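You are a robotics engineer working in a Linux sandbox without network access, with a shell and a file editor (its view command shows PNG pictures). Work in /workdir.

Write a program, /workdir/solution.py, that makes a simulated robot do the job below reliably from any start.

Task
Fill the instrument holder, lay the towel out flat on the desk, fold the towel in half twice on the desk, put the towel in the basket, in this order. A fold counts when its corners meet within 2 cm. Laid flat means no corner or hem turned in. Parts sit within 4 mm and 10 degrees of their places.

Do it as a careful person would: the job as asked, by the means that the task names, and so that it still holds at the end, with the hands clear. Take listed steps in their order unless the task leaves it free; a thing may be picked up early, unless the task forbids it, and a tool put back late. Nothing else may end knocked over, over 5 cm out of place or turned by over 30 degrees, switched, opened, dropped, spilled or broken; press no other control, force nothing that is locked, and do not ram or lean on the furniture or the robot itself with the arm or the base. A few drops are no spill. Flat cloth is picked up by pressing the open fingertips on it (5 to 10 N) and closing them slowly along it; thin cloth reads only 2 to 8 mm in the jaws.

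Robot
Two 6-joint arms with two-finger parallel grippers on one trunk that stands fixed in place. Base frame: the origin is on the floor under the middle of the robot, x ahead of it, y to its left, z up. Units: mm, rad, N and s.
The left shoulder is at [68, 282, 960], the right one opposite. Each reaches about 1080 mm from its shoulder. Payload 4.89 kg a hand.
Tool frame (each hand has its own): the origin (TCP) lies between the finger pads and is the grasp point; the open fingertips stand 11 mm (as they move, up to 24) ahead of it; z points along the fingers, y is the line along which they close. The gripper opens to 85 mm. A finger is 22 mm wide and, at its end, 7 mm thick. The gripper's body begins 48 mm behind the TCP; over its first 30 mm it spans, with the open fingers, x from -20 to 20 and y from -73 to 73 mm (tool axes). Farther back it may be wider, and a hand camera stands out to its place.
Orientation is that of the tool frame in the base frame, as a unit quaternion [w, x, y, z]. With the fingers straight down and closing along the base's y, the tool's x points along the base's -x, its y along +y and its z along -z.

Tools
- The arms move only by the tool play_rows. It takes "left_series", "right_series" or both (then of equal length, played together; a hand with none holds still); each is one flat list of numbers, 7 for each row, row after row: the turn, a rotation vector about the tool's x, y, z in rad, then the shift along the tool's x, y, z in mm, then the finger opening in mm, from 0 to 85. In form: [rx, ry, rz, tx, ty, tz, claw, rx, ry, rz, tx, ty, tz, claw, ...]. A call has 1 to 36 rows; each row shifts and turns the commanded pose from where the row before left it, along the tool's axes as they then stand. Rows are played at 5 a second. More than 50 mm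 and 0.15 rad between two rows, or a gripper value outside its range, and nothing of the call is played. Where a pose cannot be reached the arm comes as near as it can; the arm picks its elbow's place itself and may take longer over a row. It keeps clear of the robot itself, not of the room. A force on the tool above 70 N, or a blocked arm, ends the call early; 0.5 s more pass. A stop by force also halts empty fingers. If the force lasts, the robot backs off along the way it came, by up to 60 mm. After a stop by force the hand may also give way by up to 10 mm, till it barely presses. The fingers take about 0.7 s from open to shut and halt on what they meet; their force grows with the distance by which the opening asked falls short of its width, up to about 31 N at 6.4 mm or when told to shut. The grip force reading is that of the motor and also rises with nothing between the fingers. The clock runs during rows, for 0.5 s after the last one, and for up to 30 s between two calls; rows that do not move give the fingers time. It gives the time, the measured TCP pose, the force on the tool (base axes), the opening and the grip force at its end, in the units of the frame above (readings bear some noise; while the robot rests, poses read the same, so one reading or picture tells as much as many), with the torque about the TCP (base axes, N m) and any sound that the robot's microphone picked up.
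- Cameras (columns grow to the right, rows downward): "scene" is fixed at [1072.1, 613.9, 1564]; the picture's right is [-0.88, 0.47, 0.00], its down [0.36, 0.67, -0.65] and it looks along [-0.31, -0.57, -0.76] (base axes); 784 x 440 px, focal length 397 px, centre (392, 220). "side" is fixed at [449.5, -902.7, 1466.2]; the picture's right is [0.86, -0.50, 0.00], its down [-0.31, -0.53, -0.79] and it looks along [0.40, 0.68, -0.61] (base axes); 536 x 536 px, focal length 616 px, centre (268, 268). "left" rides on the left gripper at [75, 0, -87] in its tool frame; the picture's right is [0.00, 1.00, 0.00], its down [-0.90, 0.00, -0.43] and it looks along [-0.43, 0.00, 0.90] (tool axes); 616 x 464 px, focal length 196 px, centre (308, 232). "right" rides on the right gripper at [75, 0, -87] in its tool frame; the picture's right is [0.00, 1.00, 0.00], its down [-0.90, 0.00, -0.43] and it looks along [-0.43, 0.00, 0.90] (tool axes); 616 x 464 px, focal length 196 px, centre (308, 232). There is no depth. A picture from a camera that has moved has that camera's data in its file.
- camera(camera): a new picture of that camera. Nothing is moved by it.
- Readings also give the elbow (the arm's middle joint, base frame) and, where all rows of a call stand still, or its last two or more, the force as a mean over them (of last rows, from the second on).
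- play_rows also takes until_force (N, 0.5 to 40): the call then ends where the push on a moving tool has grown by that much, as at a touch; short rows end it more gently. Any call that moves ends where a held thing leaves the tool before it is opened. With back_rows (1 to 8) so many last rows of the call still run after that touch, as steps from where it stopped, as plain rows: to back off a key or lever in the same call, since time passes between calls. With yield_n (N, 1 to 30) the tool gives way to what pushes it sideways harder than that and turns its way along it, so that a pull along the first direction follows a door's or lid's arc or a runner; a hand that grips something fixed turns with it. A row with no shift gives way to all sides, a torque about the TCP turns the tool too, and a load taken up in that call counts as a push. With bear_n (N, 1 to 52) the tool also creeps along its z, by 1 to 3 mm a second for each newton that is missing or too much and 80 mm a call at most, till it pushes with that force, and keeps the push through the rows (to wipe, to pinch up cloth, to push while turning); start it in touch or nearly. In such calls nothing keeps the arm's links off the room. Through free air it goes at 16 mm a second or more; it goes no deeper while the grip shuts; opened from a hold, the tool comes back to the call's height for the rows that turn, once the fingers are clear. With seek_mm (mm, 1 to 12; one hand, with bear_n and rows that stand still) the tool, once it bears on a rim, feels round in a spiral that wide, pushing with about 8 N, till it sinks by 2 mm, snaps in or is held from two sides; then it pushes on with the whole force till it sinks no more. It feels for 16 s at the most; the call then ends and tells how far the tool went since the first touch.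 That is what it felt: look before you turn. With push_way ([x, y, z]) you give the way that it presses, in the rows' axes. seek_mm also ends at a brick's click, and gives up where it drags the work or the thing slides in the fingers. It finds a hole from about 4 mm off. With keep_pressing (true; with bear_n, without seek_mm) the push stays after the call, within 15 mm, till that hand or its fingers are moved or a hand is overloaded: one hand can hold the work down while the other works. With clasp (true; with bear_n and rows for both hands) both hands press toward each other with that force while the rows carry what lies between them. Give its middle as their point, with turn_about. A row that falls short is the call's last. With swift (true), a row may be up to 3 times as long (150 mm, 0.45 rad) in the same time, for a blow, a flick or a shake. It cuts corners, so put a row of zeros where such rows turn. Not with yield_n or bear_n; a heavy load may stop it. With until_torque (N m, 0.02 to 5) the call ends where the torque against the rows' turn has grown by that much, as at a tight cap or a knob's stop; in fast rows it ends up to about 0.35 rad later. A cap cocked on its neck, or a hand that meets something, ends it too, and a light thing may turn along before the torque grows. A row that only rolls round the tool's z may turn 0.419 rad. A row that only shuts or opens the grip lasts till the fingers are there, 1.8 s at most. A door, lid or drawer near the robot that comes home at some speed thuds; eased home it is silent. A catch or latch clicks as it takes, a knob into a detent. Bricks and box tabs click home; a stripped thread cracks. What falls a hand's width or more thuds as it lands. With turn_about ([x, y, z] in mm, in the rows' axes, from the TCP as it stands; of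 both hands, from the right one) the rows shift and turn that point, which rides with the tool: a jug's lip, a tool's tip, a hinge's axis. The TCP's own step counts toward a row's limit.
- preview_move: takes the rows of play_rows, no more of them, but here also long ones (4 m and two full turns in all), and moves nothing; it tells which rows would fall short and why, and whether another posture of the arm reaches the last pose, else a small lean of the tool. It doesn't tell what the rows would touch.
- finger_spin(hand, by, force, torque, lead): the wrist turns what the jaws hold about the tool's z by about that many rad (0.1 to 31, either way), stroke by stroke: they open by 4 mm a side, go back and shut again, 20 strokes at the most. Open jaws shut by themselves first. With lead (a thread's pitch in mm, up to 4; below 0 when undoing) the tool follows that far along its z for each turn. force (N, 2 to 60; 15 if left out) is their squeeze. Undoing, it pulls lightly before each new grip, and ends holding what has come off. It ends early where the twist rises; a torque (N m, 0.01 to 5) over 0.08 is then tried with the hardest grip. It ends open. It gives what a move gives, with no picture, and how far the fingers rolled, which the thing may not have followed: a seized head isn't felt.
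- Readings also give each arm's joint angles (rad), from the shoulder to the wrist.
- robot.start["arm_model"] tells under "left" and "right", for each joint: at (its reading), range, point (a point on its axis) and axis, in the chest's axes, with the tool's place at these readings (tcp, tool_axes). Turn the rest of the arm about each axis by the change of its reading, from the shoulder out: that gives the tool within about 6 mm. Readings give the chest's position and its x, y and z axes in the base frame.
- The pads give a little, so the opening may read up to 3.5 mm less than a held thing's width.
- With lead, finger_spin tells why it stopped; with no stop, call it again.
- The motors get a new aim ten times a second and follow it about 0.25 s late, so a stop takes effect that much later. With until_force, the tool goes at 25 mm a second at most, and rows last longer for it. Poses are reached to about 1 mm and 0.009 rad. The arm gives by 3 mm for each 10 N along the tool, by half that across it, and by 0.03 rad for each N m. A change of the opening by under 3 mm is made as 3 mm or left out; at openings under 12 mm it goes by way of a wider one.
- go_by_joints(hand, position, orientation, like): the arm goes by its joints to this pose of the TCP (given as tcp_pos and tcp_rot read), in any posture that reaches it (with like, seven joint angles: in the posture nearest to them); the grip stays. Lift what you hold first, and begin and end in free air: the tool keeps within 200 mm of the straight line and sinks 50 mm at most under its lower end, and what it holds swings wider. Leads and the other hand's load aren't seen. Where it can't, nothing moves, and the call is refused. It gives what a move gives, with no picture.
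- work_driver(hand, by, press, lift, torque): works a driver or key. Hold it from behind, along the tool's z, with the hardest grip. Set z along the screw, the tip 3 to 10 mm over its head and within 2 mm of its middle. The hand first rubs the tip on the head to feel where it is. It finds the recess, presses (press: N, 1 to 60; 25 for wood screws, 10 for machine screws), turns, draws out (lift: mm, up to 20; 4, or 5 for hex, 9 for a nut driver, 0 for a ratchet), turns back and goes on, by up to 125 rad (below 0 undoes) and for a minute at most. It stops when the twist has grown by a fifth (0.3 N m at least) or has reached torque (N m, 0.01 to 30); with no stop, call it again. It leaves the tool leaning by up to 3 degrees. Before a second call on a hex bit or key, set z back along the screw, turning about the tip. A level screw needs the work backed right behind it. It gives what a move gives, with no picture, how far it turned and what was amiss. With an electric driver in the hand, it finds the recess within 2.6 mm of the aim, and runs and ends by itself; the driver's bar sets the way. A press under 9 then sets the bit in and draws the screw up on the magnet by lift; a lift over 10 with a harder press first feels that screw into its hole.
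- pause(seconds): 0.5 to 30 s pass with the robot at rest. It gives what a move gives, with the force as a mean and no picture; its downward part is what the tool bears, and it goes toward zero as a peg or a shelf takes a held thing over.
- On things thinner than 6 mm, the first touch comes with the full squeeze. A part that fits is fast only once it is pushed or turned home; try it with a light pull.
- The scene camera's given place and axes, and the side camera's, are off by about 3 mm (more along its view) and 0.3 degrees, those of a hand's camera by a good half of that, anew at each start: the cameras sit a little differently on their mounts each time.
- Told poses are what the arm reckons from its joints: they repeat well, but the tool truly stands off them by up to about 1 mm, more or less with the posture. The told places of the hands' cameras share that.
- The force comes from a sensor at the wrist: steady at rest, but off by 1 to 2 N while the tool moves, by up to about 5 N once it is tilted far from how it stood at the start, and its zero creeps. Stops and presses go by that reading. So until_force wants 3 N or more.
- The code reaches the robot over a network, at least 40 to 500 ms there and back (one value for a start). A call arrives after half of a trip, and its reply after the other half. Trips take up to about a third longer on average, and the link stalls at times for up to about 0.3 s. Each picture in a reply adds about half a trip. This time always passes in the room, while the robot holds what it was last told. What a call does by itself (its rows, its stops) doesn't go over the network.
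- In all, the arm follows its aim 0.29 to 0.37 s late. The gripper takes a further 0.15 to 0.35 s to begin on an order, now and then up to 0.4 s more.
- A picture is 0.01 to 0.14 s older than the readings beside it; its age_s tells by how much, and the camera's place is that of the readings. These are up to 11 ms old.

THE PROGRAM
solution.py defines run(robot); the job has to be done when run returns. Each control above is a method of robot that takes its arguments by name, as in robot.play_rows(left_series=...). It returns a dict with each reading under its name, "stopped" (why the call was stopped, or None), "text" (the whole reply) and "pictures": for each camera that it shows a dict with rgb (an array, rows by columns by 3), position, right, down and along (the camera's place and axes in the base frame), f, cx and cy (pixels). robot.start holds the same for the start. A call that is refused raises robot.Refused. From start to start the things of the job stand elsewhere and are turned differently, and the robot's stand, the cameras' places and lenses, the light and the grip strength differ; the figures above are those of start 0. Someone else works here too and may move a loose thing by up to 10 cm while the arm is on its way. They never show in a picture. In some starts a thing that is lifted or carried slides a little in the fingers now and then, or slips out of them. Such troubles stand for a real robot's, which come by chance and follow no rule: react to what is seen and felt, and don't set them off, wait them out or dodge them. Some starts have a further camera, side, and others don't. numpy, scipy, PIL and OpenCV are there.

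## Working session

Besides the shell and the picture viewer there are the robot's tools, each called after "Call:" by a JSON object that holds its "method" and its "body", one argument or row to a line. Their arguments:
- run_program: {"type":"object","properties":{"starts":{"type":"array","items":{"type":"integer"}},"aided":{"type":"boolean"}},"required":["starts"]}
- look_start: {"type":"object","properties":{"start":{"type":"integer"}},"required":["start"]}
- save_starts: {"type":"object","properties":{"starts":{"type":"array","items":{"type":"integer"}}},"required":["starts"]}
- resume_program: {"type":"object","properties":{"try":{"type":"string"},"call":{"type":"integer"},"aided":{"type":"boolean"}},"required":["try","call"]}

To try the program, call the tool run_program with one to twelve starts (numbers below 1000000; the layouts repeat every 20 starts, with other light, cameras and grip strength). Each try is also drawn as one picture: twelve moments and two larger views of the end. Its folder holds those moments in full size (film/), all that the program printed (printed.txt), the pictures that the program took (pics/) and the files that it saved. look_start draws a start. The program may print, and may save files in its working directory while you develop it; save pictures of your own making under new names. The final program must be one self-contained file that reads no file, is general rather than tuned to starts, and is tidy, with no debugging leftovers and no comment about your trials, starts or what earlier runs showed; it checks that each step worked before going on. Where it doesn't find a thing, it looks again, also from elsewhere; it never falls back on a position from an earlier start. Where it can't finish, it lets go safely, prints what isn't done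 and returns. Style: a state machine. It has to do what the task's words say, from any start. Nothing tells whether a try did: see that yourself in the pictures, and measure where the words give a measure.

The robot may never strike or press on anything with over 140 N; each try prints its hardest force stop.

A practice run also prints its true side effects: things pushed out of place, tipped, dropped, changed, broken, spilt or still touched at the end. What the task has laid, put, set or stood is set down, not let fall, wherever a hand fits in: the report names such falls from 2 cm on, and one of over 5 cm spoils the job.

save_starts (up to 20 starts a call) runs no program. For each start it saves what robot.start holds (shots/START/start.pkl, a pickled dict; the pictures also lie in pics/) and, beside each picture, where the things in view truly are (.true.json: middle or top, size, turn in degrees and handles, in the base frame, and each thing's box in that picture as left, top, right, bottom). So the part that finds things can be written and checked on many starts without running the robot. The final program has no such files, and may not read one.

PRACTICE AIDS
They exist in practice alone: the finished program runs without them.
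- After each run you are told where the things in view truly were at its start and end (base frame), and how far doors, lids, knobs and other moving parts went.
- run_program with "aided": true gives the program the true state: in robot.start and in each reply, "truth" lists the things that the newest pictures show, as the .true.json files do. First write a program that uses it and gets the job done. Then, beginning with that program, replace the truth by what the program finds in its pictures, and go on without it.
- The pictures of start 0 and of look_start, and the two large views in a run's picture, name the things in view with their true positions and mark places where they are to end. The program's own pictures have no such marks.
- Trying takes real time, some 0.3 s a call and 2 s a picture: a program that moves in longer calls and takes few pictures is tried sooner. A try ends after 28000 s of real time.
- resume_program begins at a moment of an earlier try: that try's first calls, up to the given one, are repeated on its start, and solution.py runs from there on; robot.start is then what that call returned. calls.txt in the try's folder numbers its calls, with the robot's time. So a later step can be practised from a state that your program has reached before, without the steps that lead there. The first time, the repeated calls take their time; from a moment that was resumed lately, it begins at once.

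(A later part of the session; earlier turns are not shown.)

```bash
cd /workdir; cat src/60_towel.py src/65_towel_states.py
```

```text
# --------------------------------------------------------------------- handling the towel

class TowelHands:
    """What the hands can do with cloth: look at it, pinch, hang, stretch, slide and clamp it."""
    overhangs = {1: 14.0, 2: 16.0, 4: 19.0}  # of a hem of so many layers that is to be clamped
    inset = 22.0                             # of the clamping fingers from the hem's ends

    def __init__(self, rig, desk):
        self.rig, self.desk = rig, desk
        self.bounds = self.lane = None  # y of the sides and middle of the strip between basket and holder
        self.yaw = {}  # at which each hand's corner opens towards the other hand
        self.missed = []  # where pinches found no cloth
        self.layers = 1

    def tip(self, hand, xy, height, yaw=None, lean=0.0, lean_to=0.0):
        """The pose with the shut fingertips at this place; by default the camera is on the outside."""
        point = at(xy, self.desk.z + height)
        way = pointing(-SIDE[hand] * np.pi / 2 if yaw is None else yaw, lean, lean_to)
        return self.rig.arms[hand].leaned(pose(point, way) @ pose(-fingertip(0) * UP), 8, pivot=point)

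    def bearing(self, hand, xy, height, turned=0.0, lean=0.0):
        """The like pose for a hand that holds a corner."""
        return self.tip(hand, xy, height, self.yaw[hand] + turned, lean)

    def pair(self, xy, gap, height, turned=(0.0, 0.0), lean=0.0, skew=0.0):
        """Such poses for both hands, side by side, with the middle between them at xy."""
        return {hand: self.bearing(hand, xy + side * gap / 2 * across(towards(skew)), height, own + skew, lean)
                for (hand, side), own in zip(SIDE.items(), turned)}

    def fingers(self, hand):
        return apply(self.rig.tool(hand), fingertip(0) * UP)

    def gap(self):
        return np.linalg.norm(self.fingers("left") - self.fingers("right"))

    def farthest(self, y, lean):
        """The x up to which the left fingertips reach on the desk without leaning more than this."""
        return max(x for x in range(400, 1100, 5) if self.tip("left", (x, y), 10)[2, 2] < -np.cos(lean))

    def aside(self, hand, by=340):
        y = np.clip(self.lane + by * SIDE[hand], -500, 400)
        return self.tip(hand, (self.desk.edge + 90, y), 240)

    def outline(self, hand):
        other = self.rig.tool(OTHER[hand])
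        fingers = [apply(other, piece) for piece in gripper_pieces(5) if other[2, 3] < self.desk.z + 250]
        return Cloth(self.rig.look(hand), self.desk.z + 1 + 3 * self.layers, self.desk.things() + fingers)

    def overview(self, x=None):
        """The towel's whole outline from above; looks from elsewhere if part of it is out of view."""
        middle, cloth = np.array([x or self.desk.edge + 140 + 85 / self.layers, self.lane]), None
        self.rig.claw["right"] = OPEN
        for height in (255, 300, 360):
            above = self.tip("right", middle + (0, 30), height)
            self.rig.travel({"left": self.aside("left"), "right": above}, self.desk.z + 150)
            try:
                cloth = self.outline("right")
            except Setback:
                continue
            if cloth.sure.mean() > 0.9:
                break
            middle = np.clip(cloth.middle, (700, -400), (850, 50))
        if cloth is None:
            raise Setback("the towel is not on the desk")
        return cloth

    def corners_at(self, hand, xy):
        """The towel's corners as this hand sees them from close above a place."""
        self.rig.claw[hand] = OPEN
        self.rig.travel({hand: self.tip(hand, xy, 195)}, self.desk.z + 150)
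        return self.outline(hand).corners()

    def pinch_poses(self, hand, corners):
        """Poses for pinching across these corners where the open fingers have room on the desk."""
        arm, space, points = self.rig.arms[hand], Space(self.desk.things()), hand_points(54)
        for corner, flip in itertools.product(corners, (0.0, np.pi)):
            yaw = wrap(heading(corner.inward) + flip)
            misses = sum(dist(corner.place, place) < 40 for place in self.missed)
            goal = self.tip(hand, corner.place + (17 + 6 * misses) * corner.inward, 0, yaw)
            on_desk = apply(goal, [(0, -28, 20), (0, 28, 20)])[:, 0].min() > self.desk.edge - 4
            handy = arm.reaches(goal, 4) and goal[2, 2] < -0.85 and -2.7 < SIDE[hand] * yaw < 0.9
            if misses < 2 and on_desk and handy and space.room(apply(goal, points)) > 3:
                LOG("corner", hand, corner.place, corner.merit, np.degrees(heading(corner.inward)), flip)  #DBG
                yield goal, flip - SIDE[hand] * np.pi / 2

    def pinch(self, hand, corners):
        """Press the open fingertips on the first corner that they can take, and shut them along it."""
        rig = self.rig
        goal, self.yaw[hand] = next(self.pinch_poses(hand, corners), (None, 0.0))
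        if goal is None:
            raise Setback("the %s hand cannot get at the towel" % hand)
        rig.claw[hand] = 54.0
        rig.travel({hand: shifted(goal, 40 * UP)}, self.desk.z + 150)
        rig.go(hand, shifted(goal, -20 * UP), step=5, until_force=4)
        rig.jaws([hand], 0.0, rows=5, still=2, bear_n=6)
        LOG("pinched", hand, rig.width(hand), rig.where(hand))  #DBG
        self.missed = [] if rig.holds(hand) else self.missed + [goal[:3, 3]]
        if self.missed:
            raise Setback("the %s hand pinched no cloth" % hand)

    def hang(self, hand, y):
        """Free the other hand, and lift the towel until it hangs over the desk from this one."""
        rig, free, x = self.rig, OTHER[hand], self.desk.edge + 110
        if rig.holds(free):
            left, right = (max(self.fingers(one)[1], self.bounds[0] + 20) for one in SIDE)
            rig.travel(self.pair((x - 40, (left + right) / 2), max(0.8 * (left - right), 230), 25),
                       self.desk.z + 120)
            self.release([free], 40, (0, 0, 70))
        rig.travel({free: self.aside(free, 520)}, self.desk.z + 150)
        start, middle = rig.tool(hand), self.lane + 60 * SIDE[hand]
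        rig.go(hand, shifted(start, at(0.3 * ((x + 60, self.lane) - start[:2, 3]), 150)))
        rig.travel({hand: self.bearing(hand, (x + 50, middle), 330)}, 0, still=0)
        rig.go(hand, self.bearing(hand, (x, middle), 560), self.bearing(hand, (x, y), 560), step=30, still=4)

    def hoist(self, xy, gap, height, turned=(0.0, 0.0)):
        """Lift the towel with both hands until it hangs slack between them."""
        rig, hung = self.rig, self.pair(xy, min(self.gap() - 30, gap), height, turned)
        rig.move({hand: at_height(blend(rig.tool(hand), hung[hand], 0.1), self.desk.z + 220)
                  for hand in SIDE}, step=30)
        rig.travel(hung, self.desk.z + height, still=4)

    def stretch(self, most):
        """Part the hands until the cloth between them is taut; returns their gap."""
        rig, way = self.rig, np.array([0, most - self.gap(), 0]) / 2
        rig.move({hand: shifted(rig.tool(hand), side * way) for hand, side in SIDE.items()},
                 step=3, until_force=4)
        LOG("spread", self.gap(), rig.force("left"), rig.force("right"), rig.width("left"), rig.width("right"))  #DBG
        return self.gap()

    def slide(self, spots, shift, angle):
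        """Press on the towel at a left and a right spot, shift it, and turn it about their middle."""
        rig, middle = self.rig, np.mean(spots, 0)

        def stance(moved, turned, height):
            ways = [turn(UP * turned)[:2, :2] @ (spot - middle) for spot in spots]
            return {hand: self.tip(hand, middle + moved * shift + way, height,
                                   -side * np.pi / 2 + turned - angle / 2, 0.2, heading(-way))
                    for (hand, side), way in zip(SIDE.items(), ways)}

        low = 4 + 3.5 * self.layers
        rig.claw.update(left=6.0, right=6.0)
        rig.travel(stance(0, 0, 70), self.desk.z + 150, still=0)
        rig.move(stance(0, 0, low), step=20)
        rig.jaws(SIDE, 6.0, rows=3, bear_n=6)
        sunk = {hand: rig.where(hand) - goal[:3, 3] for hand, goal in stance(0, 0, low).items()}
        shares = np.linspace(0, 1, 7) if abs(angle) > 0.5 else [1]
        rig.move(*({hand: shifted(goal, sunk[hand]) for hand, goal in stance(1, share * angle, low).items()}
                   for share in shares), step=10, still=1, bear_n=6)
        rig.move({hand: shifted(rig.tool(hand), 40 * UP) for hand in SIDE}, step=20)

    def clamp(self, places):
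        """Take the hem that overhangs the desk's edge between the pads, each hand at its y."""
        rig = self.rig
        goals = {hand: self.tip(hand, (self.desk.edge - 1, y), 2.5 + 1.5 * self.layers, lean=1.05)
                 for hand, y in places.items()}
        self.yaw = {hand: -side * np.pi / 2 for hand, side in SIDE.items()}
        rig.claw.update(dict.fromkeys(places, 52.0 + 5 * self.layers))
        rig.travel({hand: shifted(goal, (-45, 0, 70)) for hand, goal in goals.items()}, 0, still=0)
        rig.move({hand: shifted(goal, (-35, 0, 0)) for hand, goal in goals.items()}, goals, step=25, still=1)
        rig.jaws(places, 0.0, rows=2, still=1)
        LOG("clamped", self.layers, [rig.width(hand) for hand in places])  #DBG
        if min(rig.width(hand) for hand in places) < 1.2 * self.layers:
            raise Setback("the hem is not in the jaws")

    def release(self, hands, opening, away):
        """Open a little, so that the cloth tips the way the hands leave; then open wide."""
        rig = self.rig
        rig.jaws(hands, opening, still=1)
        rig.play({hand: [(shifted(rig.tool(hand), np.multiply(away, share)), min(opening + more, OPEN))
                         for share, more in ((0.2, 0), (0.35, 12), (0.45, 24), (0.55, 36), (0.75, 36), (1, 36))]
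                  for hand in hands})
class TowelWork(TowelHands):
    """The states that spread the towel, fold it and put it in the basket."""

    def __init__(self, rig, desk):
        super().__init__(rig, desk)
        self.holding = "right"  # the hand that keeps its corner while the other takes a new one

    def size(self):
        """Length along x and width along y at which the towel is taken next."""
        return {1: (Cloth.length, Cloth.width), 2: (Cloth.width, Cloth.length / 2),
                4: (Cloth.length / 2, Cloth.width / 2)}[self.layers]

    def find_basket(self, attempt):
        """State: find the basket, and with it the free strip of the desk."""
        rig, desk, views = self.rig, self.desk, []
        for y in (-480, -330):
            rig.travel({"right": pose((830, y, desk.z + 270 + 30 * attempt), pointing(0.3 * attempt))}, 0)
            views.append(rig.look("right"))
        desk.find_basket(views)
        self.bounds = (footprint(desk.basket, box_outline(*Basket.size))[:, 1].max(),
                       footprint(desk.holder, box_outline(*Holder.size))[:, 1].min())
        self.lane = min(np.mean(self.bounds), -90)
        return "take corner"

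    def take_corner(self, attempt):
        """State: the right hand pinches the likeliest corner, or else the middle of the towel."""
        self.layers, self.holding = 1, "right"
        cloth = self.overview()
        corners = sorted(cloth.corners(), key=lambda one: -one.merit - dist(one.place, cloth.middle) / 70)
        self.pinch("right", corners + [Corner(cloth.middle, [towards(2.0), towards(3.0)], 0)])
        return "take tail"

    def take_tail(self, _):
        """State: one hand hangs the towel up and trails it; the other pinches the end, a true corner."""
        holding, free = self.holding, OTHER[self.holding]
        side, x = SIDE[holding], self.desk.edge + 110
        self.hang(holding, -170 * side)
        self.rig.go(holding, self.bearing(holding, (x, 240 * side), 160),
                    self.bearing(holding, (x, 280 * side), 210), step=25)
        corners = self.corners_at(free, (x, -20 * side))
        self.pinch(free, sorted(corners, key=lambda corner: side * corner.place[1])[:2])
        return "lay diagonal"

    def lay_diagonal(self, _):
        """State: drawn onto the desk by a diagonal, the towel shows its other two corners."""
        rig, edge = self.rig, self.desk.edge
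        left = np.array([edge + 165, self.bounds[0] + 480])
        self.hoist((edge - 105, left[1] - 230), 460, 400)
        gap, fuller = self.stretch(538), max(SIDE, key=rig.width)
        if gap < 500 or rig.width(fuller) > 7:  # no clean pair of opposite corners
            self.holding = OTHER[fuller if rig.width(fuller) > 7 else self.holding]
            return "take tail"
        rig.move(self.pair((edge - 105, left[1] - 230), gap, 70), still=3)
        right = left + gap * towards(-1.12)
        rig.move({"left": self.bearing("left", (edge - 20, left[1]), 60),
                  "right": self.bearing("right", (edge - 20, left[1]) + gap * towards(-1.4), 60)},
                 {"left": self.bearing("left", left, 85), "right": self.bearing("right", right, 70)}, step=25)
        rig.go("right", self.bearing("right", right + (-10, 25), 16), step=20)
        self.release(["right"], 40, (0, 0, 70))
        return "take neighbour"

    def take_neighbour(self, _):
        """State: the right hand takes the corner that makes a short side with the left hand's."""
        rig, edge, left = self.rig, self.desk.edge, self.fingers("left")
        for _ in range(2):
            corners = self.corners_at("right", (edge + 70, left[1] - 260))
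            LOG("neighbour", [(c.place.round().tolist(), round(float(c.merit), 2), round(dist(c.place, left))) for c in corners])  #DBG
            next_to = [corner for corner in corners if corner.merit > 0.3 and corner.place[0] > edge + 3
                       and 190 < dist(corner.place, left) < 310]
            if next_to:
                self.pinch("right", next_to)
                return "lay flat"
            rig.go("left", shifted(rig.tool("left"), (15, 0, 45)), step=15, still=1)
        self.holding = "right"  # the left hand seems to hold no true corner
        self.pinch("right", [corner for corner in corners if dist(corner.place, left) > 250])
        return "take tail"

    def lay_flat(self, _, turned=(0.8, -0.8)):
        """State: hang the towel by a short side and draw it over the desk's edge, which combs it out."""
        edge = self.desk.edge
        self.hoist((edge - 105, self.lane), 228, 490, turned)
        gap = self.stretch(Cloth.width)
        end = min(self.farthest(self.lane + gap / 2, 0.5), edge + Cloth.length - 16)
        self.rig.move(self.pair((edge - 105, self.lane), gap, 70, turned), still=3)
        way = ((edge, 50), (end - 180, 50), (end - 120, 45), (end - 60, 32), (end, 14))
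        self.rig.move(*(self.pair((x, self.lane), gap, height, turned) for x, height in way), step=25, still=2)
        self.release(SIDE, 28, (18, 0, 50))
        return "check flat"

    def turn_over(self, attempt):
        """State: clamp the near corners, which lie well, and lay the towel out anew from those."""
        corners = self.square_up()
        self.clamp({"left": corners[3, 1] - self.inset, "right": corners[0, 1] + self.inset})
        return self.lay_flat(attempt, turned=(0.0, 0.0))

    def check_flat(self, _):
        """State: slide the towel wholly onto the desk and see that it lies as a full rectangle."""
        edge = self.desk.edge
        for _ in range(5):
            cloth = self.overview()
            corners, missing, stray = cloth.quad()
            short = 2 * self.size() - dist(corners, np.roll(corners, -1, 0))
            LOG("flat?", corners.round().tolist(), short, missing, stray, cloth.area / Cloth.length / Cloth.width)  #DBG
            if corners[:, 0].min() > edge - 4 and abs(short).max() < 16 and missing.max() < 8 and stray < 13:
                return "fold"
            if short[3] > 70 or cloth.area < 0.6 * Cloth.length * Cloth.width:
                break
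            if corners[:, 0].min() > edge + 1 or short[[0, 2]].max() < 16 and corners[:, 0].min() > edge - 4:
                if abs(short[3]) < 30 and missing[[0, 3]].max() < 14:
                    return "turn over"
                break
            far, along = corners[1:3].mean(0), unit(corners[1:3].sum(0) - corners[[0, 3]].sum(0))
            shift = np.clip(edge + Cloth.length + 8 - far[0], 10, 70)
            middle = far - along * max(far[0] + shift - self.farthest(self.lane + 115, 0.5), 40)
            self.slide([middle + 115 * side * across(along) for side in (1, -1)],
                       np.array([shift, self.lane - middle[1]]), -heading(along))
        raise Setback("the towel does not lie flat")

    def square_up(self):
        """Turn and slide the towel until its near hem overhangs the edge evenly; returns its corners."""
        goal = np.array([self.desk.edge - self.overhangs[self.layers], self.lane])
        for attempt in range(7):
            corners = self.overview(goal[0] + 10).quad()[0]
            middle, sides = corners.mean(0), np.roll(corners, -1, 0) - corners
            LOG("square", corners.round().tolist(), GAPS())  #DBG
            along = max(sides[0] - sides[2], sides[1] - sides[3], key=np.linalg.norm)
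            angle, hem = (0.6 - heading(along)) % np.pi - 0.6, corners[[3, 0]]
            if abs(angle) > 0.5:
                shift = self.turning_place(dist(corners, middle).max()) - middle
            elif abs(hem[:, 0] - goal[0]).max() < 3 + attempt / 2 and abs(middle[1] - goal[1]) < 30:
                return corners
            else:
                angle, middle = wrap(np.pi / 2 - heading(hem[0] - hem[1])), hem.mean(0) + 80 * unit(along)
                shift = goal - middle - turn(UP * angle)[:2, :2] @ (hem.mean(0) - middle)
            way = towards(np.pi / 2 - angle / 2) if abs(angle) > 0.5 else across(unit(along))
            radius = max([r for r in range(60, 130, 5) if outside(middle + r * way, corners) < -22], default=60)
            self.slide([middle + radius * way, middle - radius * way], shift, angle)
        raise Setback("the towel does not slide into place")

    def turning_place(self, radius):
        """The spot nearest the lane's near end where a towel of this radius can turn freely."""
        grid = Grid.around((self.desk.edge + radius - 15, self.lane), 60, 5)
        room = np.min([outside(grid.xy, hull_of(thing)) for thing in self.desk.things()]
                      + [grid.xy[..., 0] - self.desk.edge + 25], 0)
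        score = np.minimum(room, radius + 10) - 0.1 * dist(grid.xy, grid.xy.mean((0, 1)))
        return grid.xy.reshape(-1, 2)[score.argmax()]

    def fold(self, _):
        """State: clamp the near corners and lay them on the far ones."""
        rig, edge, (length, width) = self.rig, self.desk.edge, self.size()
        corners = self.square_up()
        near = {"left": corners[3], "right": corners[0]}
        self.clamp({hand: near[hand][1] - self.inset * side for hand, side in SIDE.items()})
        bite = {hand: edge + 3 - near[hand][0] for hand in SIDE}  # how far each corner lands beyond the fingers
        gap, y = self.gap(), corners[[0, 3], 1].mean()

        def stance(xy, height, lean=0.0, skew=0.0):
            return self.pair(xy, gap, height, lean=lean, skew=skew)

        def landing():
            """The middle between the fingertips, and their skew, that bring the corners together."""
            far = {hand: self.outline(hand).tip((1, side)) for hand, side in SIDE.items()}
            LOG("far", far)  #DBG
            if abs(dist(far["left"], far["right"]) - width) > 35:
                raise Setback("the far corners are not in view")
            left, right = (far[hand] - (bite[hand], 0) for hand in SIDE)
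            return (left + right) / 2, heading(left - right) - np.pi / 2

        # Drawing back first brings the far hem within the reach of upright fingers.
        far_x = min(self.farthest(y + gap / 2, 0.03) + 10, edge + length - 30)
        back, radius = 1.2 * (edge + length - 18 - far_x), length / 2 - 18
        rig.move(stance((edge - 10, y), 25, 0.9), stance((edge - 0.55 * back, y), max(0.83 * back, 30), 0.6),
                 stance((far_x - length / 2 - 0.3 * radius, y), 0.88 * radius, 0.2),
                 stance((far_x - length / 2 + 0.1 * radius, y), 0.93 * radius), step=25, still=2)
        goal, skew = landing()
        rig.move(*(stance(goal - short * radius * towards(skew), 6 * self.layers + high * radius, 0, skew)
                   for short, high in ((0.62, 0.75), (0.38, 0.52), (0.2, 0.28))), step=20, still=2)
        goal, skew = landing()
        rig.move(stance(goal, 8 + 6 * self.layers, 0, skew), step=12, still=2)
        LOG("release at", goal, skew, bite, rig.where("left"), rig.where("right"))  #DBG
        self.release(SIDE, 10 + 6 * self.layers, (10, 0, 70))
        self.layers *= 2
        return "check fold"

    def check_fold(self, _):
        """State: corners that miss each other make the folded towel larger than half."""
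        corners, missing, stray = self.overview().quad()
        sides = dist(corners, np.roll(corners, -1, 0))
        CLOSE(self, corners)  #DBG
        LOG("folded?", self.layers, corners.round().tolist(), sides, missing, stray, "GAP", GAPS())  #DBG
        return "fold" if self.layers == 2 else "put in basket"

    def put_in_basket(self, _):
        """State: clamp all four hems and lay the towel into the basket, its far end first."""
        rig, desk, (length, _) = self.rig, self.desk, self.size()
        corners = self.square_up()
        y = corners[[0, 3], 1].mean()
        LOG("before basket GAP", GAPS())  #DBG
        self.clamp({"right": y})
        free = length - self.overhangs[4]

        def over(x, height, lean=0.0):
            yaw = heading(desk.basket[:, 0])
            return self.tip("right", apply(desk.basket, (x, 0, 0)), Basket.floor + height, yaw + np.pi / 2, lean, yaw)

        rig.go("right", *(self.tip("right", (desk.edge + x, y), height, lean=lean)
                          for x, height, lean in ((5, 35, 0.7), (70, 130, 0.4), (150, free + 70, 0))), step=25)
        rig.go("right", over(0, free + 70), step=25, still=3)
        desk.find_basket([rig.look("right")])
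        end = 35 - length / 2
        rig.go("right", over(end + free - 25, free + 70), step=25, still=3)
        rig.go("right", over(end + free - 25, free + 10), over(end + 0.45 * free, 0.65 * free, 0.2),
               over(end + 0.15 * free, 0.3 * free, 0.4), over(end, 16, 0.45), step=15, still=2)
        rig.look("right"); LOG("held GAP", GAPS())  #DBG
        self.release(["right"], 34, (-22, 0, 70))
        return "check basket"

    def check_basket(self, _):
        """State: see that the towel lies inside the basket, still folded."""
        rig, desk = self.rig, self.desk
        rig.claw["right"] = OPEN
        rig.travel({"right": self.tip("right", desk.basket[:2, 3] + (0, 60), 220)}, 0)
        view = rig.look("right")
        desk.find_basket([view])
        corners, missing, stray = Cloth(view, desk.z + 17).quad()
        LOG("basket?", corners.round().tolist(), dist(corners, np.roll(corners, -1, 0)), missing, stray, "GAP", GAPS())  #DBG
        return "done"

    def recover(self, _):
        """State: lift the empty hands clear, and start afresh from any hold that is left."""
        rig, self.layers = self.rig, 1
        for hand in SIDE:
            if rig.holds(hand):
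                self.holding = hand
            else:
                self.release([hand], max(rig.width(hand), 30), (0, 0, 60))
        return "take tail" if rig.holds(self.holding) else "find basket"

    def let_go(self, attempt):
        """Set the towel down on the desk if a hand holds it."""
        if self.recover(attempt) == "take tail":
            self.hang(self.holding, self.lane)
            self.rig.go(self.holding, self.bearing(self.holding, (self.desk.edge + 220, self.lane), 30), step=25)
            self.release([self.holding], 40, (0, 0, 120))
```

```bash
cd /workdir; cat dev/hook.py dev/build.py dev/lib.py dev/sub.py dev/pics.py dev/pics2.py dev/st.sh dev/fo.py; ls runs/021_start65; cat runs/021_start65/printed.txt
```

```text
# ======================= dev hook (not in the final file)
import os, pickle, builtins, time, traceback
np.set_printoptions(precision=1, suppress=True, linewidth=200)
START = int(os.getcwd().split("start")[-1].split("_")[0].split("/")[0]) if "start" in os.getcwd() else -1
def LOG(*a):
    with open("log.txt", "a") as f: builtins.print(*[round(float(x), 2) if isinstance(x, (float, np.floating)) else x for x in a], file=f)
_print = builtins.print
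def print(*a):
    LOG("PRINT", *a)
class Spy:
    def __init__(s, robot):
        s.r, s.Refused, s.n, s.calls, s.truth = robot, robot.Refused, 0, 0, {}
        s.start = dict(robot.start)
        if "arm_model" not in s.start: s.start["arm_model"] = ARM_MODEL
        s.last = s.start; s.note(s.start); s.rig = None; s.t0 = time.time()
    def note(s, r):
        names = {}
        for t in r.get("truth") or []: names.setdefault(t["name"], []).append(t)
        s.truth.update(names); s.fresh = names
    def __getattr__(s, name):
        def call(**kw):
            r = getattr(s.r, name)(**kw); s.calls += 1
            if "left_tcp_pos" in r: s.last = r
            hands = [h for h in SIDE if h + "_series" in kw] or list(SIDE)
            opts = {k: v for k, v in kw.items() if "series" not in k}
            LOG("  #%d %s t=%.1f rt=%d" % (s.calls, name[:5], r.get("clock", -1), time.time() - s.t0), len(kw.get(hands[0] + "_series", [])) // 7, opts or "",
                *["%s %s F%s w%s" % (h[0].upper(), r[h + "_tcp_pos"], r.get(h + "_mean force", r[h + "_force"]), r[h + "_grip_width"]) for h in hands if h + "_tcp_pos" in r], r["stopped"] or "")
            with open("texts.txt", "a") as f: f.write("#%d %s\n" % (s.calls, r["text"]))
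            return r
        return call
    def camera(s, camera):
        r = s.r.camera(camera=camera); s.n += 1; s.calls += 1; s.note(r)
        p = dict(r["pictures"][camera]); p["truth"] = r.get("truth"); p["cam"] = camera
        p["state"] = {k: v for k, v in s.last.items() if k not in ("pictures", "text", "truth", "arm_model")}
        if s.rig and camera in SIDE:
            tool = s.rig.tool(camera)
            p["position"] = apply(tool, s.rig.eye.setdefault(camera, apply(inverse(tool), p["position"]))); p["mount"] = s.rig.mount[camera]
        pickle.dump(p, open("s%03d_%s.pkl" % (s.n, camera), "wb"))
        LOG("  #%d snap s%03d_%s" % (s.calls, s.n, camera), *[(t["own_corners"], t["lies_open"], t["top_z"]) for t in r.get("truth") or [] if t["name"] == "towel" and SHOW_TOWEL])
        return r
SHOW_TOWEL = True
SPY = []
def ERR(kind, place):
    ts = SPY[0].fresh.get(kind.name) if SPY else None
    if not ts: return None
    c = apply(place, [0, 0, ts[0]["size"][2] / 2]); t = min(ts, key=lambda t: dist(t["centre"], c))
    return np.r_[c - t["centre"], 0 if len(kind.turns) > 2 else (np.degrees(heading(place[:, 0])) - t["yaw"] + 90) % 180 - 90, t["tilt"]]
def GAPS():
    t = SPY[0].fresh.get("towel")
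    if not t: return None
    C = np.array(t[0]["own_corners"]); d = sorted((round(float(np.linalg.norm(a - b))), round(float(dist(a, b)))) for a, b in itertools.combinations(C, 2))
    return [x for x in d if x[0] < 100], C.astype(int).tolist()
LIMIT, TOWEL_ONLY = 1e9, ()
def run(robot):
    SPY.append(Spy(robot)); job = Job(SPY[0]); state = "survey"
    try:
        if START % 20 in TOWEL_ONLY:
            t = SPY[0].truth["instrument holder"][0]; d = job.desk
            d.edge, d.holder, state = 593.0, upright(t["centre"], 740, np.radians(t["yaw"])), "find basket"
            find = job.towel.find_basket
            def f(n):
                s = find(n); job.towel.lane = -135; return s
            job.states[state] = (f,) + job.states[state][1:]
        job.run(state)
    except Exception: print(traceback.format_exc()[-700:])
def CLOSE(w, corners):
    w.rig.claw.update(left=OPEN, right=OPEN)
    w.rig.travel({h: w.tip(h, corners[i] + (-10, 0), 110) for h, i in (("left", 2), ("right", 1))}, 0)
    for h in SIDE: w.rig.look(h); LOG("close")
import sys,glob,pickle,re
"""build.py final | build.py tail.py"""
src='\n\n'.join(open(f).read() for f in sorted(glob.glob('/workdir/src/*.py')))
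if sys.argv[1]=='final':
    src=''.join(l for l in src.splitlines(True) if '#DBG' not in l)
else:
    am=pickle.load(open('/workdir/shots/0/start.pkl','rb'))['arm_model']
    src+=open('/workdir/dev/hook.py').read()+'ARM_MODEL = %r\n'%(am,)
    for f in sys.argv[1:]: src+=open(f).read() if f.endswith('.py') else f+'\n'
compile(src,'s','exec'); open('/workdir/solution.py','w').write(src); print(len(src.splitlines()),'lines')
import sys,glob,pickle,time,json,os
sys.path.insert(0,'/workdir/dev')
from mont import mont,load
LOG=print; ERR=lambda *a:None
for _f in sorted(glob.glob('/workdir/src/*.py')): exec(compile(open(_f).read(),_f,'exec'))
np.set_printoptions(precision=2,suppress=True,linewidth=170)
def P(f): return pickle.load(open(f,'rb'))
def V(f,mount=None):
    p=P(f); h=p['cam']
    if mount is None: mount=p.get('mount',np.eye(4))
    if h in SIDE:
        s=p['state']; w,x,y,z=s[h+'_tcp_rot']
        if 'mount' not in p: p['position']=np.array(s[h+'_tcp_pos'])+Rotation.from_quat([x,y,z,w]).apply([75,0,-87.1])
        v=View(p,mount,pose(s[h+'_tcp_pos'],Rotation.from_quat([x,y,z,w]).as_matrix()),s[h+'_grip_width'])
    else: v=View(p)
    v.p=p; v.truth=p.get('truth') or []; v.bgr=np.ascontiguousarray(p['rgb'][:,:,::-1]); v.file=f; return v
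def tpose(t): return upright(t['centre'],t['foot_top_z'][0],np.radians(t['yaw']))
def tr(v,n): return [t for t in v.truth if t['name']==n]
def draw(v,model,T,k=3,half=70,col=(255,0,255),c=None):
    pts,_=model.edges(apply(inverse(T),v.position)); uv=v.project(apply(T,pts))
    c=np.clip(uv.mean(0) if c is None else c,half,np.array(v.bgr.shape[1::-1])-half).astype(int)
    im=cv2.resize(v.bgr[c[1]-half:c[1]+half,c[0]-half:c[0]+half],None,fx=k,fy=k,interpolation=cv2.INTER_CUBIC)
    for q in (uv-c+half+.5)*k-.5: cv2.circle(im,tuple(int(x) for x in q.round()),0 if k<3 else 1,col,-1)
    return im
def sub(f,a,b):
    f='/workdir/'+f; s=open(f).read(); assert s.count(a)==1,(f,a,s.count(a)); open(f,'w').write(s.replace(a,b))
def between(f,a,z,b):
    f='/workdir/'+f; s=open(f).read(); assert s.count(a)==1,(f,a,s.count(a)); i=s.index(a); j=s.index(z,i+1) if z else len(s); open(f,'w').write(s[:i]+b+s[j:])
"""pics.py 'regex of log line following the snap' cols scale mode dirs..."""
exec(open('/workdir/dev/lib.py').read())
import re
pat,cols,step,mode=sys.argv[1],int(sys.argv[2]),float(sys.argv[3]),sys.argv[4]; ims=[];lab=[]
for d in sys.argv[5:]:
    last=None
    for l in open(d+'/log.txt'):
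        m=re.search(r'snap (\S+)',l)
        if m: last=m.group(1)
        elif last and re.search(pat,l):
            v=V(f'{d}/{last}.pkl'); C=np.array(tr(v,'towel')[0]['own_corners']) if tr(v,'towel') else np.zeros((0,3))
            if mode=='raw': im=cv2.resize(v.bgr,None,fx=1/step,fy=1/step,interpolation=cv2.INTER_AREA); px=v.project(C)/step
            else:
                b=[float(x) for x in mode.split(',')]; g=Grid(b[:2],b[2:],step); im=np.ascontiguousarray(sample(v.bgr,v.project(at(g.xy,745)))[::-1,::-1])
                px=np.array(im.shape[1::-1])-1-g.cells(v.on_plane(v.project(C),745))
            im=np.uint8(255*(im/255)**0.75)
            for i,p in enumerate(px): cv2.circle(im,tuple(int(x) for x in p),2,(255,255,0),-1); cv2.putText(im,str(i),(int(p[0])+3,int(p[1])-3),0,0.4,(255,255,0),1)
            ims.append(im); lab.append(d.split('start')[-1]+' '+last[:4]); last=None
mont(ims,cols,'/workdir/v/a.png',lab)
"""pics2.py 'regex of STATE line before' 'regex of line after snap' cols step mode dirs : only the first such picture after each STATE match"""
src=open('/workdir/dev/pics.py').read()
import sys
PRE=sys.argv.pop(1)
src=src.replace("    last=None\n","    last=None; armed=False\n",1).replace("        m=re.search(r'snap","        armed|=bool(re.search(PRE,l))\n        m=re.search(r'snap").replace("elif last and re.search(pat,l):\n","elif armed and last and re.search(pat,l):\n            armed=False\n")
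exec(src)
for d in "$@"; do echo -n "== ${d: -3} "; awk '/STATE find basket 0/{p=1} p' $d/log.txt | grep -E "^(STATE|PRINT|pinched|spread|clamped 1)" | grep -vE "STATE (find basket [1-9]|recover|check fold|check bas)" | awk '/^STATE/{printf "; %s@%d", ($2=="fold"||$2=="put"?$2:($2=="check"?"ck":$3)), $NF} /^PRINT/{printf " !%s", substr($0,index($0,":")+2,28)} /^pinched/{printf " %s%s", substr($2,1,1), $3} /^spread/{printf " g%d", $2} /^clamped/{printf " %s%s", $3,$4}'; echo; done
import sys,re
import numpy as np
for d in sys.argv[1:]:
    out=[]; on=False; T=None
    for l in open(d+'/log.txt'):
        if l.startswith('STATE'): on=bool(re.search('fold|basket',l))
        m=re.search(r'snap \S+ \((\[\[.*?\]\])',l)
        if m: T=np.array(eval(m.group(1)))
        if not on: continue
        def g():
            D=np.linalg.norm(T[:,None,:2]-T[:,:2],axis=2)[np.triu_indices(4,1)]; D=np.sort(D[D<120]).round().astype(int)
            return ','.join(map(str,D[-2:]))
        if l.startswith('square'): out.append('s'+g())
        if l.startswith('PRINT'): out.append(l[6:50].strip())
        if l.startswith('clamped'): out.append('x%s w%s'%(T[T[:,0]<630][:,0].astype(int),l[10:].strip()))
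        m=re.match(r'(folded\? \d|basket\?) (\[\[.*?\]\])',l)
        if m:
            C=np.array(eval(m.group(2))); out.append('%s G%s %s\n    '%(l[0].upper(),g(),np.linalg.norm(C-np.roll(C,-1,0),axis=1).round().astype(int)))
    print(d[-3:],' '.join(out).strip())
calls.txt
film
film.png
log.txt
pics
printed.txt
s001_left.pkl
s002_left.pkl
s003_left.pkl
s004_left.pkl
s005_left.pkl
s006_left.pkl
s007_left.pkl
s008_left.pkl
s009_left.pkl
s010_left.pkl
s011_left.pkl
s012_left.pkl
s013_left.pkl
s014_left.pkl
s015_left.pkl
s016_left.pkl
s017_left.pkl
s018_left.pkl
s019_left.pkl
s020_left.pkl
s021_left.pkl
s022_left.pkl
s023_left.pkl
s024_left.pkl
s025_left.pkl
s026_left.pkl
s027_left.pkl
s028_left.pkl
s029_left.pkl
s030_left.pkl
s031_left.pkl
s032_left.pkl
s033_left.pkl
s034_left.pkl
s035_left.pkl
s036_left.pkl
s037_left.pkl
s038_left.pkl
s039_left.pkl
s040_left.pkl
s041_left.pkl
s042_left.pkl
s043_left.pkl
s044_left.pkl
s045_left.pkl
s046_left.pkl
s047_left.pkl
s048_left.pkl
s049_left.pkl
s050_left.pkl
s051_left.pkl
s052_left.pkl
s053_left.pkl
s054_right.pkl
s055_right.pkl
s056_right.pkl
s057_left.pkl
s058_left.pkl
s059_right.pkl
s060_left.pkl
s061_right.pkl
s062_right.pkl
s063_left.pkl
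s064_left.pkl
s065_right.pkl
s066_right.pkl
s067_right.pkl
s068_right.pkl
s069_right.pkl
s070_right.pkl
s071_right.pkl
s072_right.pkl
s073_right.pkl
s074_right.pkl
s075_right.pkl
s076_right.pkl
s077_right.pkl
s078_right.pkl
s079_right.pkl
s080_right.pkl
s081_right.pkl
s082_right.pkl
s083_right.pkl
s084_right.pkl
s085_right.pkl
s086_right.pkl
s087_right.pkl
s088_right.pkl
s089_right.pkl
s090_right.pkl
s091_right.pkl
s092_right.pkl
s093_right.pkl
s094_right.pkl
s095_right.pkl
s096_right.pkl
s097_right.pkl
s098_right.pkl
s099_right.pkl
s100_right.pkl
s101_right.pkl
s102_right.pkl
s103_right.pkl
s104_right.pkl
s105_right.pkl
s106_right.pkl
s107_right.pkl
s108_right.pkl
s109_right.pkl
s110_right.pkl
s111_right.pkl
s112_right.pkl
solution.py
texts.txt
```

```bash
cd /workdir; bash dev/st.sh runs/021_*; grep -n "STATE find basket 0" -A200 runs/021_start65/log.txt | grep -v "^.*snap" | cut -c1-220 | head -90
```

```text
== t41 ; basket@241; corner@248 r4.3; tail@264 l4.3; diagonal@297 g538; neighbour@322 r4.3; flat@338 g252; ck@361; over@365 [2.7,2.7] g258; ck@413; fold@431 [2.7,2.7]; fold@492; put@559 !the holder is filled and the
== t43 ; basket@285; corner@291 r6.4; tail@312 l9.2; diagonal@343 g511; tail@357 l4.4; diagonal@400 g535; neighbour@426 r4.4; flat@443 g256; ck@467; over@470 [2.9,2.9] g262; ck@531; fold@549 [2.9,2.9]; fold@594; put@672 !the holder is filled and the
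== t48 ; basket@240; corner@247 r4.0; tail@267 l4.0; diagonal@299 g538; neighbour@323 r5.3; flat@338 g241; ck@361 !the towel does not lie flat; corner@377 r4.0; tail@392 l4.3; diagonal@424 g535; neighbour@448 r4.3; flat@463 g250; ck@486; over@505 [2.6,2.3] g262; ck@566; fold@585 [2.6,2.3]; fold@645; put@729 !the holder is filled and the
== t49 ; basket@222; corner@228 r8.4; tail@243 l8.0; diagonal@276 g428; tail@288 l4.8; diagonal@327 g522; neighbour@353 r4.0; flat@370 g261; ck@392; over@396 [2.9,2.9] g259; ck@455; fold@472 [2.9,2.9]; fold@531; put@607 !the holder is filled and the
== t51 ; basket@252; corner@259 r3.5; tail@276 l3.5; diagonal@311 g538; neighbour@337 r3.9; flat@353 g242; ck@377 !the towel does not lie flat; corner@396 r4.7; tail@416 l3.9; diagonal@455 g538; neighbour@481 r3.9; flat@497 g255; ck@521 !the towel does not lie flat; corner@540 r3.5; tail@566 l3.9; diagonal@599 g539; neighbour@626 r3.9; flat@641 g241; ck@666 !the towel does not lie flat; corner@684 r3.5; tail@709 l3.5; diagonal@748 g537; neighbour@774 r3.9; flat@790 g255; ck@815 !the towel does not lie flat; corner@833 r3.9; tail@857 l3.9; diagonal@897 g537; neighbour@923 r3.9; flat@939 g255; ck@965 !the towel does not lie flat; corner@983 r3.5; tail@999 l8.2; diagonal@1033 g537; neighbour@1059 r3.9; flat@1076 g255; ck@1100; over@1104 [3.5,2.3] g244
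== t52 ; basket@237; corner@244 r7.2; tail@259 l8.0; diagonal@294 g484; tail@307 r4.0; diagonal@348 g535; neighbour@374 r0.0 !the right hand pinched no cl; tail@397 r3.6; diagonal@438 g538; neighbour@463 r4.0; flat@478 g211; ck@501; over@505 [2.5,2.5] g258; ck@564; fold@582 [2.9,2.9]; fold@642; put@708 !the holder is filled and the
== t53 ; basket@275; corner@281 r7.1; tail@296 l4.0; diagonal@328 g462; tail@341 r4.0; diagonal@380 g522; neighbour@407 r3.6; flat@422 g296; ck@445 !the towel does not lie flat; corner@464 r3.6; tail@486 l4.4; diagonal@517 g442; tail@529 r5.2; diagonal@568 g536; neighbour@594 r4.0; flat@610 g227; ck@633; over@637 [2.3,2.3] g259; ck@699; fold@718 [2.7,2.3]; fold@781; put@863 !the holder is filled and the
== t54 ; basket@316; corner@323 r6.5; tail@344 l10.9; diagonal@376 g420; tail@388 l8.0; diagonal@428 g484; tail@441 l4.4; diagonal@481 g534; neighbour@508 r1.5; tail@535 !a move ended early: stopped ; tail@540 r4.4; diagonal@572 g537; neighbour@597 r4.4; flat@612 g252; ck@636; fold@640 [2.7,2.4]; fold@702; put@771 !the holder is filled and the
== t56 ; basket@248; corner@252 r4.9; tail@267 l4.1; diagonal@301 g431; tail@312 r4.3; diagonal@348 g538; neighbour@372 r4.1; flat@387 g263; ck@409; over@431 [2.7,2.7] g256; ck@488; fold@506 [2.7,2.7]; fold@551; put@628 !the holder is filled and the
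== t58 ; basket@217; corner@223 r4.5; tail@237 l7.2; diagonal@269 g462; tail@280 r3.5; diagonal@320 g473; tail@332 l4.5; diagonal@370 g537; neighbour@395 r4.0; flat@409 g247; ck@432 !the towel does not lie flat; corner@447 r4.0; tail@463 l4.0; diagonal@493 g539; neighbour@516 r4.0; flat@530 g261; ck@552; over@569 [2.5,2.8] g259; ck@624; fold@643 [2.8,2.8]; fold@687; put@747 !the holder is filled and the
== t65 ; basket@389; corner@394 r4.8; tail@410 l8.4; diagonal@442 g411; tail@452 l7.1; diagonal@489 g451; tail@500 r4.1; diagonal@538 g483; tail@550 l8.0; diagonal@587 g538; neighbour@611 r1.3; tail@634 l7.6; diagonal@670 g537; tail@682 !the towel is not in view; corner@721 !the towel is not on the desk; corner@740 !the towel is not on the desk; corner@757 !the towel is not on the desk; corner@774 !the towel is not on the desk; corner@792 !the towel is not on the desk; corner@809 !the towel is not on the desk; corner@826 !the towel is not on the desk; corner@843 !the towel is not on the desk; corner@861 !the towel is not on the desk !row 1 steps farther than a r !lay the towel flat and fold 
== t67 ; basket@248; corner@254 r6.4; tail@276 l4.0; diagonal@309 g538; neighbour@337 r4.0; flat@356 g243; ck@380; over@384 [2.3,2.3] g262; ck@448; fold@469 [2.3,2.3]; fold@520; put@592 !the holder is filled and the
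336:STATE find basket 0 389.9
337-  #188 play_ t=392.4 rt=472 9  R [830.3, -480.5, 1010.1] F[0.25, -0.69, -0.11] w85.3 
339-  #190 play_ t=394.6 rt=476 7  R [829.9, -329.3, 1010.2] F[0.1, 0.02, -0.15] w85.3 
341-basket [ 792.4 -471.7  740.4] 0.28 0.92
342-STATE take corner 0 394.6
343-  #192 play_ t=398.7 rt=481 15  L [684.5, 151.3, 1004.8] F[-0.63, 0.04, -0.14] w0.0 R [819.2, -158.7, 1020.0] F[0.17, -0.42, -0.1] w85.3 
345-corner right [ 896.4 -105.3] 0.53 -170.41 3.14
346-  #194 play_ t=403.3 rt=486 16  R [880.1, -108.4, 804.9] F[-0.6, -0.4, -0.3] w54.5 
347-  #195 play_ t=406.2 rt=494 13 {'until_force': 4} R [880.4, -108.1, 759.9] F[0.0, -0.7, 0.6] w54.5 stopped in row 12 (right hand): the force on the tool changed by as much as was asked; the commanded pose now lies on
348-  #196 play_ t=410.2 rt=505 7 {'bear_n': 6} R [880.3, -108.0, 764.0] F[-0.65, -0.71, 6.91] w4.8 
349-pinched right 4.8 [ 880.3 -108.   764. ]
350-STATE take tail 0 410.2
351-  #197 play_ t=412.7 rt=513 9  L [684.2, 331.9, 1004.3] F[-0.18, 0.23, -0.14] w0.0 
352-  #198 play_ t=414.1 rt=518 4  R [845.8, -132.2, 910.0] F[0.3, -0.2, -1.1] w4.8 
353-  #199 play_ t=418.1 rt=536 16  R [754.8, -248.5, 1094.7] F[0.1, -0.2, -0.8] w4.3 
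354-  #200 play_ t=423.9 rt=561 26  R [692.8, 161.2, 1320.0] F[-1.31, -1.21, -0.82] w4.3 
355-  #201 play_ t=429.8 rt=586 26  R [706.1, -280.5, 975.0] F[0.0, -0.2, -1.0] w4.3 
356-  #202 play_ t=433.6 rt=598 11  L [705.1, 20.8, 959.6] F[-0.36, -0.47, 0.06] w85.3 
358-corner left [710.4  25.2] 0.0 -94.91 0.0
359-  #204 play_ t=436.3 rt=608 6  L [708.0, 8.8, 804.5] F[0.0, -0.4, -0.3] w54.0 
360-  #205 play_ t=438.9 rt=616 13 {'until_force': 4} L [709.8, 8.6, 768.4] F[0.1, -0.1, 1.9] w54.0 stopped in row 10 (left hand): the force on the tool changed by as much as was asked; the commanded pose now lies on the
361-  #206 play_ t=442.6 rt=632 7 {'bear_n': 6} L [710.0, 8.1, 771.4] F[0.0, -0.36, 7.05] w8.4 
362-pinched left 8.4 [710.    8.1 771.4]
363-STATE lay diagonal 0 442.6
364-  #207 play_ t=444.7 rt=642 7  L [687.0, 11.8, 957.2] F[0.1, -0.1, -0.5] w7.6 R [684.7, -279.6, 960.5] F[0.1, 0.0, -0.7] w4.3 
365-  #208 play_ t=448.5 rt=658 16  L [487.1, 44.1, 1163.5] F[-0.65, -0.04, -0.56] w7.6 R [488.5, -277.5, 1163.5] F[-0.26, -0.37, -0.61] w4.3 
366-  #209 play_ t=452.7 rt=675 36 {'until_force': 4} L [487.6, 89.4, 1163.2] F[-0.6, -2.4, -0.3] w7.6 R [487.7, -322.5, 1163.4] F[-0.1, 2.2, -1.0] w4.3 stopped in row 18 (left hand): the force on the tool changed by as 
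367-spread 411.8 [-0.6 -2.4 -0.3] [-0.1  2.2 -1. ] 7.6 4.3
368-STATE take tail 1 452.7
369-  #210 play_ t=455.8 rt=692 12  L [663.8, 49.3, 789.7] F[-0.4, -0.1, 1.2] w7.6 R [664.7, -282.7, 789.9] F[-0.4, -0.5, -0.3] w4.3 
370-  #211 play_ t=457.4 rt=700 2  L [663.8, 49.2, 789.8] F[-0.56, -0.22, 0.34] w40.7 
371-  #212 play_ t=459.3 rt=707 6  L [663.5, 49.1, 860.3] F[-0.2, -0.6, -0.3] w76.0 
372-  #213 play_ t=462.1 rt=718 11  L [684.4, 331.6, 1003.4] F[-0.65, 0.5, 0.04] w76.0 
373-  #214 play_ t=463.5 rt=724 4  R [694.9, -255.0, 940.3] F[0.2, -0.2, -1.0] w4.3 
374-  #215 play_ t=465.4 rt=731 6  R [753.9, -248.1, 1093.9] F[-0.6, -0.2, -0.9] w4.3 
375-  #216 play_ t=471.2 rt=752 26  R [694.5, 160.2, 1321.0] F[-1.53, -1.36, -0.72] w4.3 
376-  #217 play_ t=477.1 rt=770 26  R [706.4, -280.8, 975.6] F[0.1, -0.5, -1.2] w4.3 
377-  #218 play_ t=480.3 rt=779 11  L [702.3, 20.1, 959.4] F[-0.39, -0.5, -0.09] w85.3 
379-corner left [705.6  36.7] 0.26 -98.53 0.0
380-  #220 play_ t=482.9 rt=787 6  L [702.5, 19.8, 804.3] F[-0.7, 0.0, 0.1] w54.5 
381-  #221 play_ t=485.5 rt=795 12 {'until_force': 4} L [703.8, 19.6, 765.7] F[-0.4, -0.2, 2.6] w54.5 stopped in row 10 (left hand): the force on the tool changed by as much as was asked; the commanded pose now lies on t
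382-  #222 play_ t=489.1 rt=806 7 {'bear_n': 6} L [704.6, 19.2, 770.1] F[-0.16, 0.36, 7.32] w7.1 
383-pinched left 7.1 [704.6  19.2 770.1]
384-STATE lay diagonal 1 489.1
385-  #223 play_ t=491.2 rt=814 7  L [682.8, 21.7, 957.2] F[-0.5, 0.3, -0.3] w6.9 R [684.9, -281.1, 960.5] F[0.1, -0.4, -0.6] w4.3 
386-  #224 play_ t=495.0 rt=832 16  L [489.2, 51.8, 1164.3] F[-0.77, 0.07, -0.43] w6.9 R [488.4, -282.1, 1164.2] F[-0.46, -0.48, -0.6] w4.3 
387-  #225 play_ t=500.1 rt=852 34 {'until_force': 4} L [489.5, 110.6, 1164.2] F[-0.5, -2.6, -0.3] w6.4 R [488.2, -340.8, 1163.5] F[-0.1, 2.3, -0.4] w4.3 stopped in row 22 (right hand): the force on the tool changed by a
388-spread 451.4 [-0.5 -2.6 -0.3] [-0.1  2.3 -0.4] 6.4 4.3
389-STATE take tail 2 500.1
390-  #226 play_ t=503.1 rt=871 12  L [664.1, 68.3, 789.3] F[-0.7, 0.1, 0.5] w6.4 R [663.6, -295.1, 790.4] F[0.0, -0.8, 0.1] w4.3 
391-  #227 play_ t=504.8 rt=882 2  R [663.7, -295.2, 789.1] F[-0.12, -0.62, -0.15] w40.5 
392-  #228 play_ t=506.6 rt=889 6  R [663.4, -295.3, 859.6] F[-0.3, -1.0, -0.7] w75.6 
393-  #229 play_ t=512.7 rt=909 27  R [684.4, -500.1, 1006.3] F[-0.31, -0.36, -0.39] w75.6 
394-  #230 play_ t=514.1 rt=915 4  L [693.3, -8.7, 939.1] F[-0.3, 0.5, -0.7] w6.4 
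395-  #231 play_ t=516.3 rt=923 8  L [751.5, -125.1, 1094.2] F[-0.4, 0.5, -0.7] w6.4 
396-  #232 play_ t=519.8 rt=941 14  L [692.1, -160.0, 1320.1] F[-0.82, 0.49, 0.02] w6.0 
397-  #233 play_ t=525.6 rt=972 26  L [704.5, 280.5, 975.8] F[-0.8, 0.2, -0.9] w6.0 
398-  #234 play_ t=529.7 rt=985 15  R [702.6, -19.8, 960.0] F[0.04, -0.25, -0.27] w85.3 
400-corner right [633.  -41.2] 0.23 102.11 0.0
401-  #236 play_ t=532.5 rt=994 8  R [629.8, -24.5, 804.0] F[-0.3, -0.4, 0.1] w54.5 
402-  #237 play_ t=535.1 rt=1002 12 {'until_force': 4} R [629.7, -24.4, 762.5] F[-0.4, -0.3, 2.3] w54.5 stopped in row 10 (right hand): the force on the tool changed by as much as was asked; the commanded pose now lies o
403-  #238 play_ t=538.8 rt=1012 7 {'bear_n': 6} R [630.6, -24.2, 766.3] F[1.6, -0.21, 6.58] w4.1 
404-pinched right 4.1 [630.6 -24.2 766.3]
405-STATE lay diagonal 2 538.8
406-  #239 play_ t=540.8 rt=1021 7  L [683.3, 258.0, 960.7] F[-0.1, 0.2, -0.7] w6.0 R [616.0, -50.6, 957.8] F[0.1, -0.4, -0.8] w4.1 
407-  #240 play_ t=545.1 rt=1040 18  L [488.8, 57.1, 1163.7] F[-0.43, -0.31, -0.42] w6.0 R [486.9, -288.5, 1163.5] F[-0.46, -0.61, -0.6] w4.1 
408-  #241 play_ t=550.9 rt=1060 33 {'until_force': 4} L [488.7, 125.5, 1163.3] F[-0.5, -3.0, -0.2] w6.0 R [486.2, -357.5, 1163.5] F[-0.4, 2.4, -0.8] w4.1 stopped in row 26 (left hand): the force on the tool changed by a
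409-spread 483.04 [-0.5 -3.  -0.2] [-0.4  2.4 -0.8] 6.0 4.1
410-STATE take tail 3 550.9
411-  #242 play_ t=554.0 rt=1071 12  L [664.3, 78.9, 789.8] F[-0.3, 0.3, 0.1] w6.0 R [665.1, -299.5, 790.2] F[-0.1, -0.8, 0.4] w4.1 
412-  #243 play_ t=555.6 rt=1075 2  L [664.3, 78.9, 789.8] F[-0.41, 0.24, 0.11] w40.0 
413-  #244 play_ t=557.5 rt=1080 6  L [663.7, 79.0, 859.8] F[-0.3, -0.4, -0.2] w76.0 
414-  #245 play_ t=560.3 rt=1088 11  L [684.3, 332.3, 1004.1] F[-0.64, 0.33, 0.23] w76.0 
415-  #246 play_ t=561.8 rt=1093 4  R [695.2, -266.2, 939.8] F[0.0, -0.5, -1.1] w4.1 
416-  #247 play_ t=563.6 rt=1098 6  R [753.9, -247.7, 1094.8] F[-0.3, -0.9, -1.0] w4.1 
417-  #248 play_ t=569.5 rt=1113 26  R [695.5, 160.9, 1319.7] F[-1.45, -1.95, -0.66] w4.1 
418-  #249 play_ t=575.4 rt=1130 26  R [706.1, -279.4, 974.9] F[-0.4, -0.3, -0.7] w4.1 
419-  #250 play_ t=578.6 rt=1139 11  L [705.5, 20.1, 959.5] F[-0.21, -0.25, 0.05] w84.8 
421-corner left [698.8 122.2] 0.13 -86.02 0.0
422-  #252 play_ t=581.6 rt=1147 8  L [700.0, 104.3, 803.2] F[-0.4, 0.1, -0.1] w54.0 
423-  #253 play_ t=584.2 rt=1154 12 {'until_force': 4} L [700.8, 105.0, 766.1] F[-0.5, 0.8, 3.0] w54.0 stopped in row 10 (left hand): the force on the tool changed by as much as was asked; the commanded pose now lies on 
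424-  #254 play_ t=587.8 rt=1166 7 {'bear_n': 6} L [700.4, 105.1, 773.0] F[-1.76, -0.09, 7.93] w8.0 
425-pinched left 8.0 [700.4 105.1 773. ]
426-STATE lay diagonal 3 587.8
427-  #255 play_ t=589.9 rt=1173 7  L [680.1, 104.1, 957.0] F[-0.3, -0.3, -0.6] w5.6 R [684.6, -283.3, 959.9] F[0.0, -0.5, -0.5] w4.1 
428-  #256 play_ t=593.7 rt=1186 16  L [489.3, 86.8, 1164.9] F[-0.48, -0.08, -0.4] w5.6 R [488.8, -318.0, 1164.3] F[-0.42, -0.5, -0.53] w4.1 
429-  #257 play_ t=599.0 rt=1207 23 {'until_force': 4} L [490.3, 153.7, 1164.7] F[-0.4, -2.4, -0.1] w5.6 R [489.2, -384.7, 1164.3] F[-0.4, 2.3, -0.6] w4.1 
430-spread 538.2 [-0.4 -2.4 -0.1] [-0.4  2.3 -0.6] 5.6 4.1
431-  #258 play_ t=601.8 rt=1218 11  L [488.4, 154.6, 834.4] F[0.0, -2.63, -0.61] w5.6 R [489.4, -385.6, 835.5] F[0.37, 2.36, -0.82] w4.1 
432-  #259 play_ t=606.9 rt=1238 22  L [758.9, 114.5, 849.8] F[0.5, -1.9, 0.0] w5.6 R [991.9, -367.4, 835.5] F[-2.0, 1.5, 0.1] w4.1 
```

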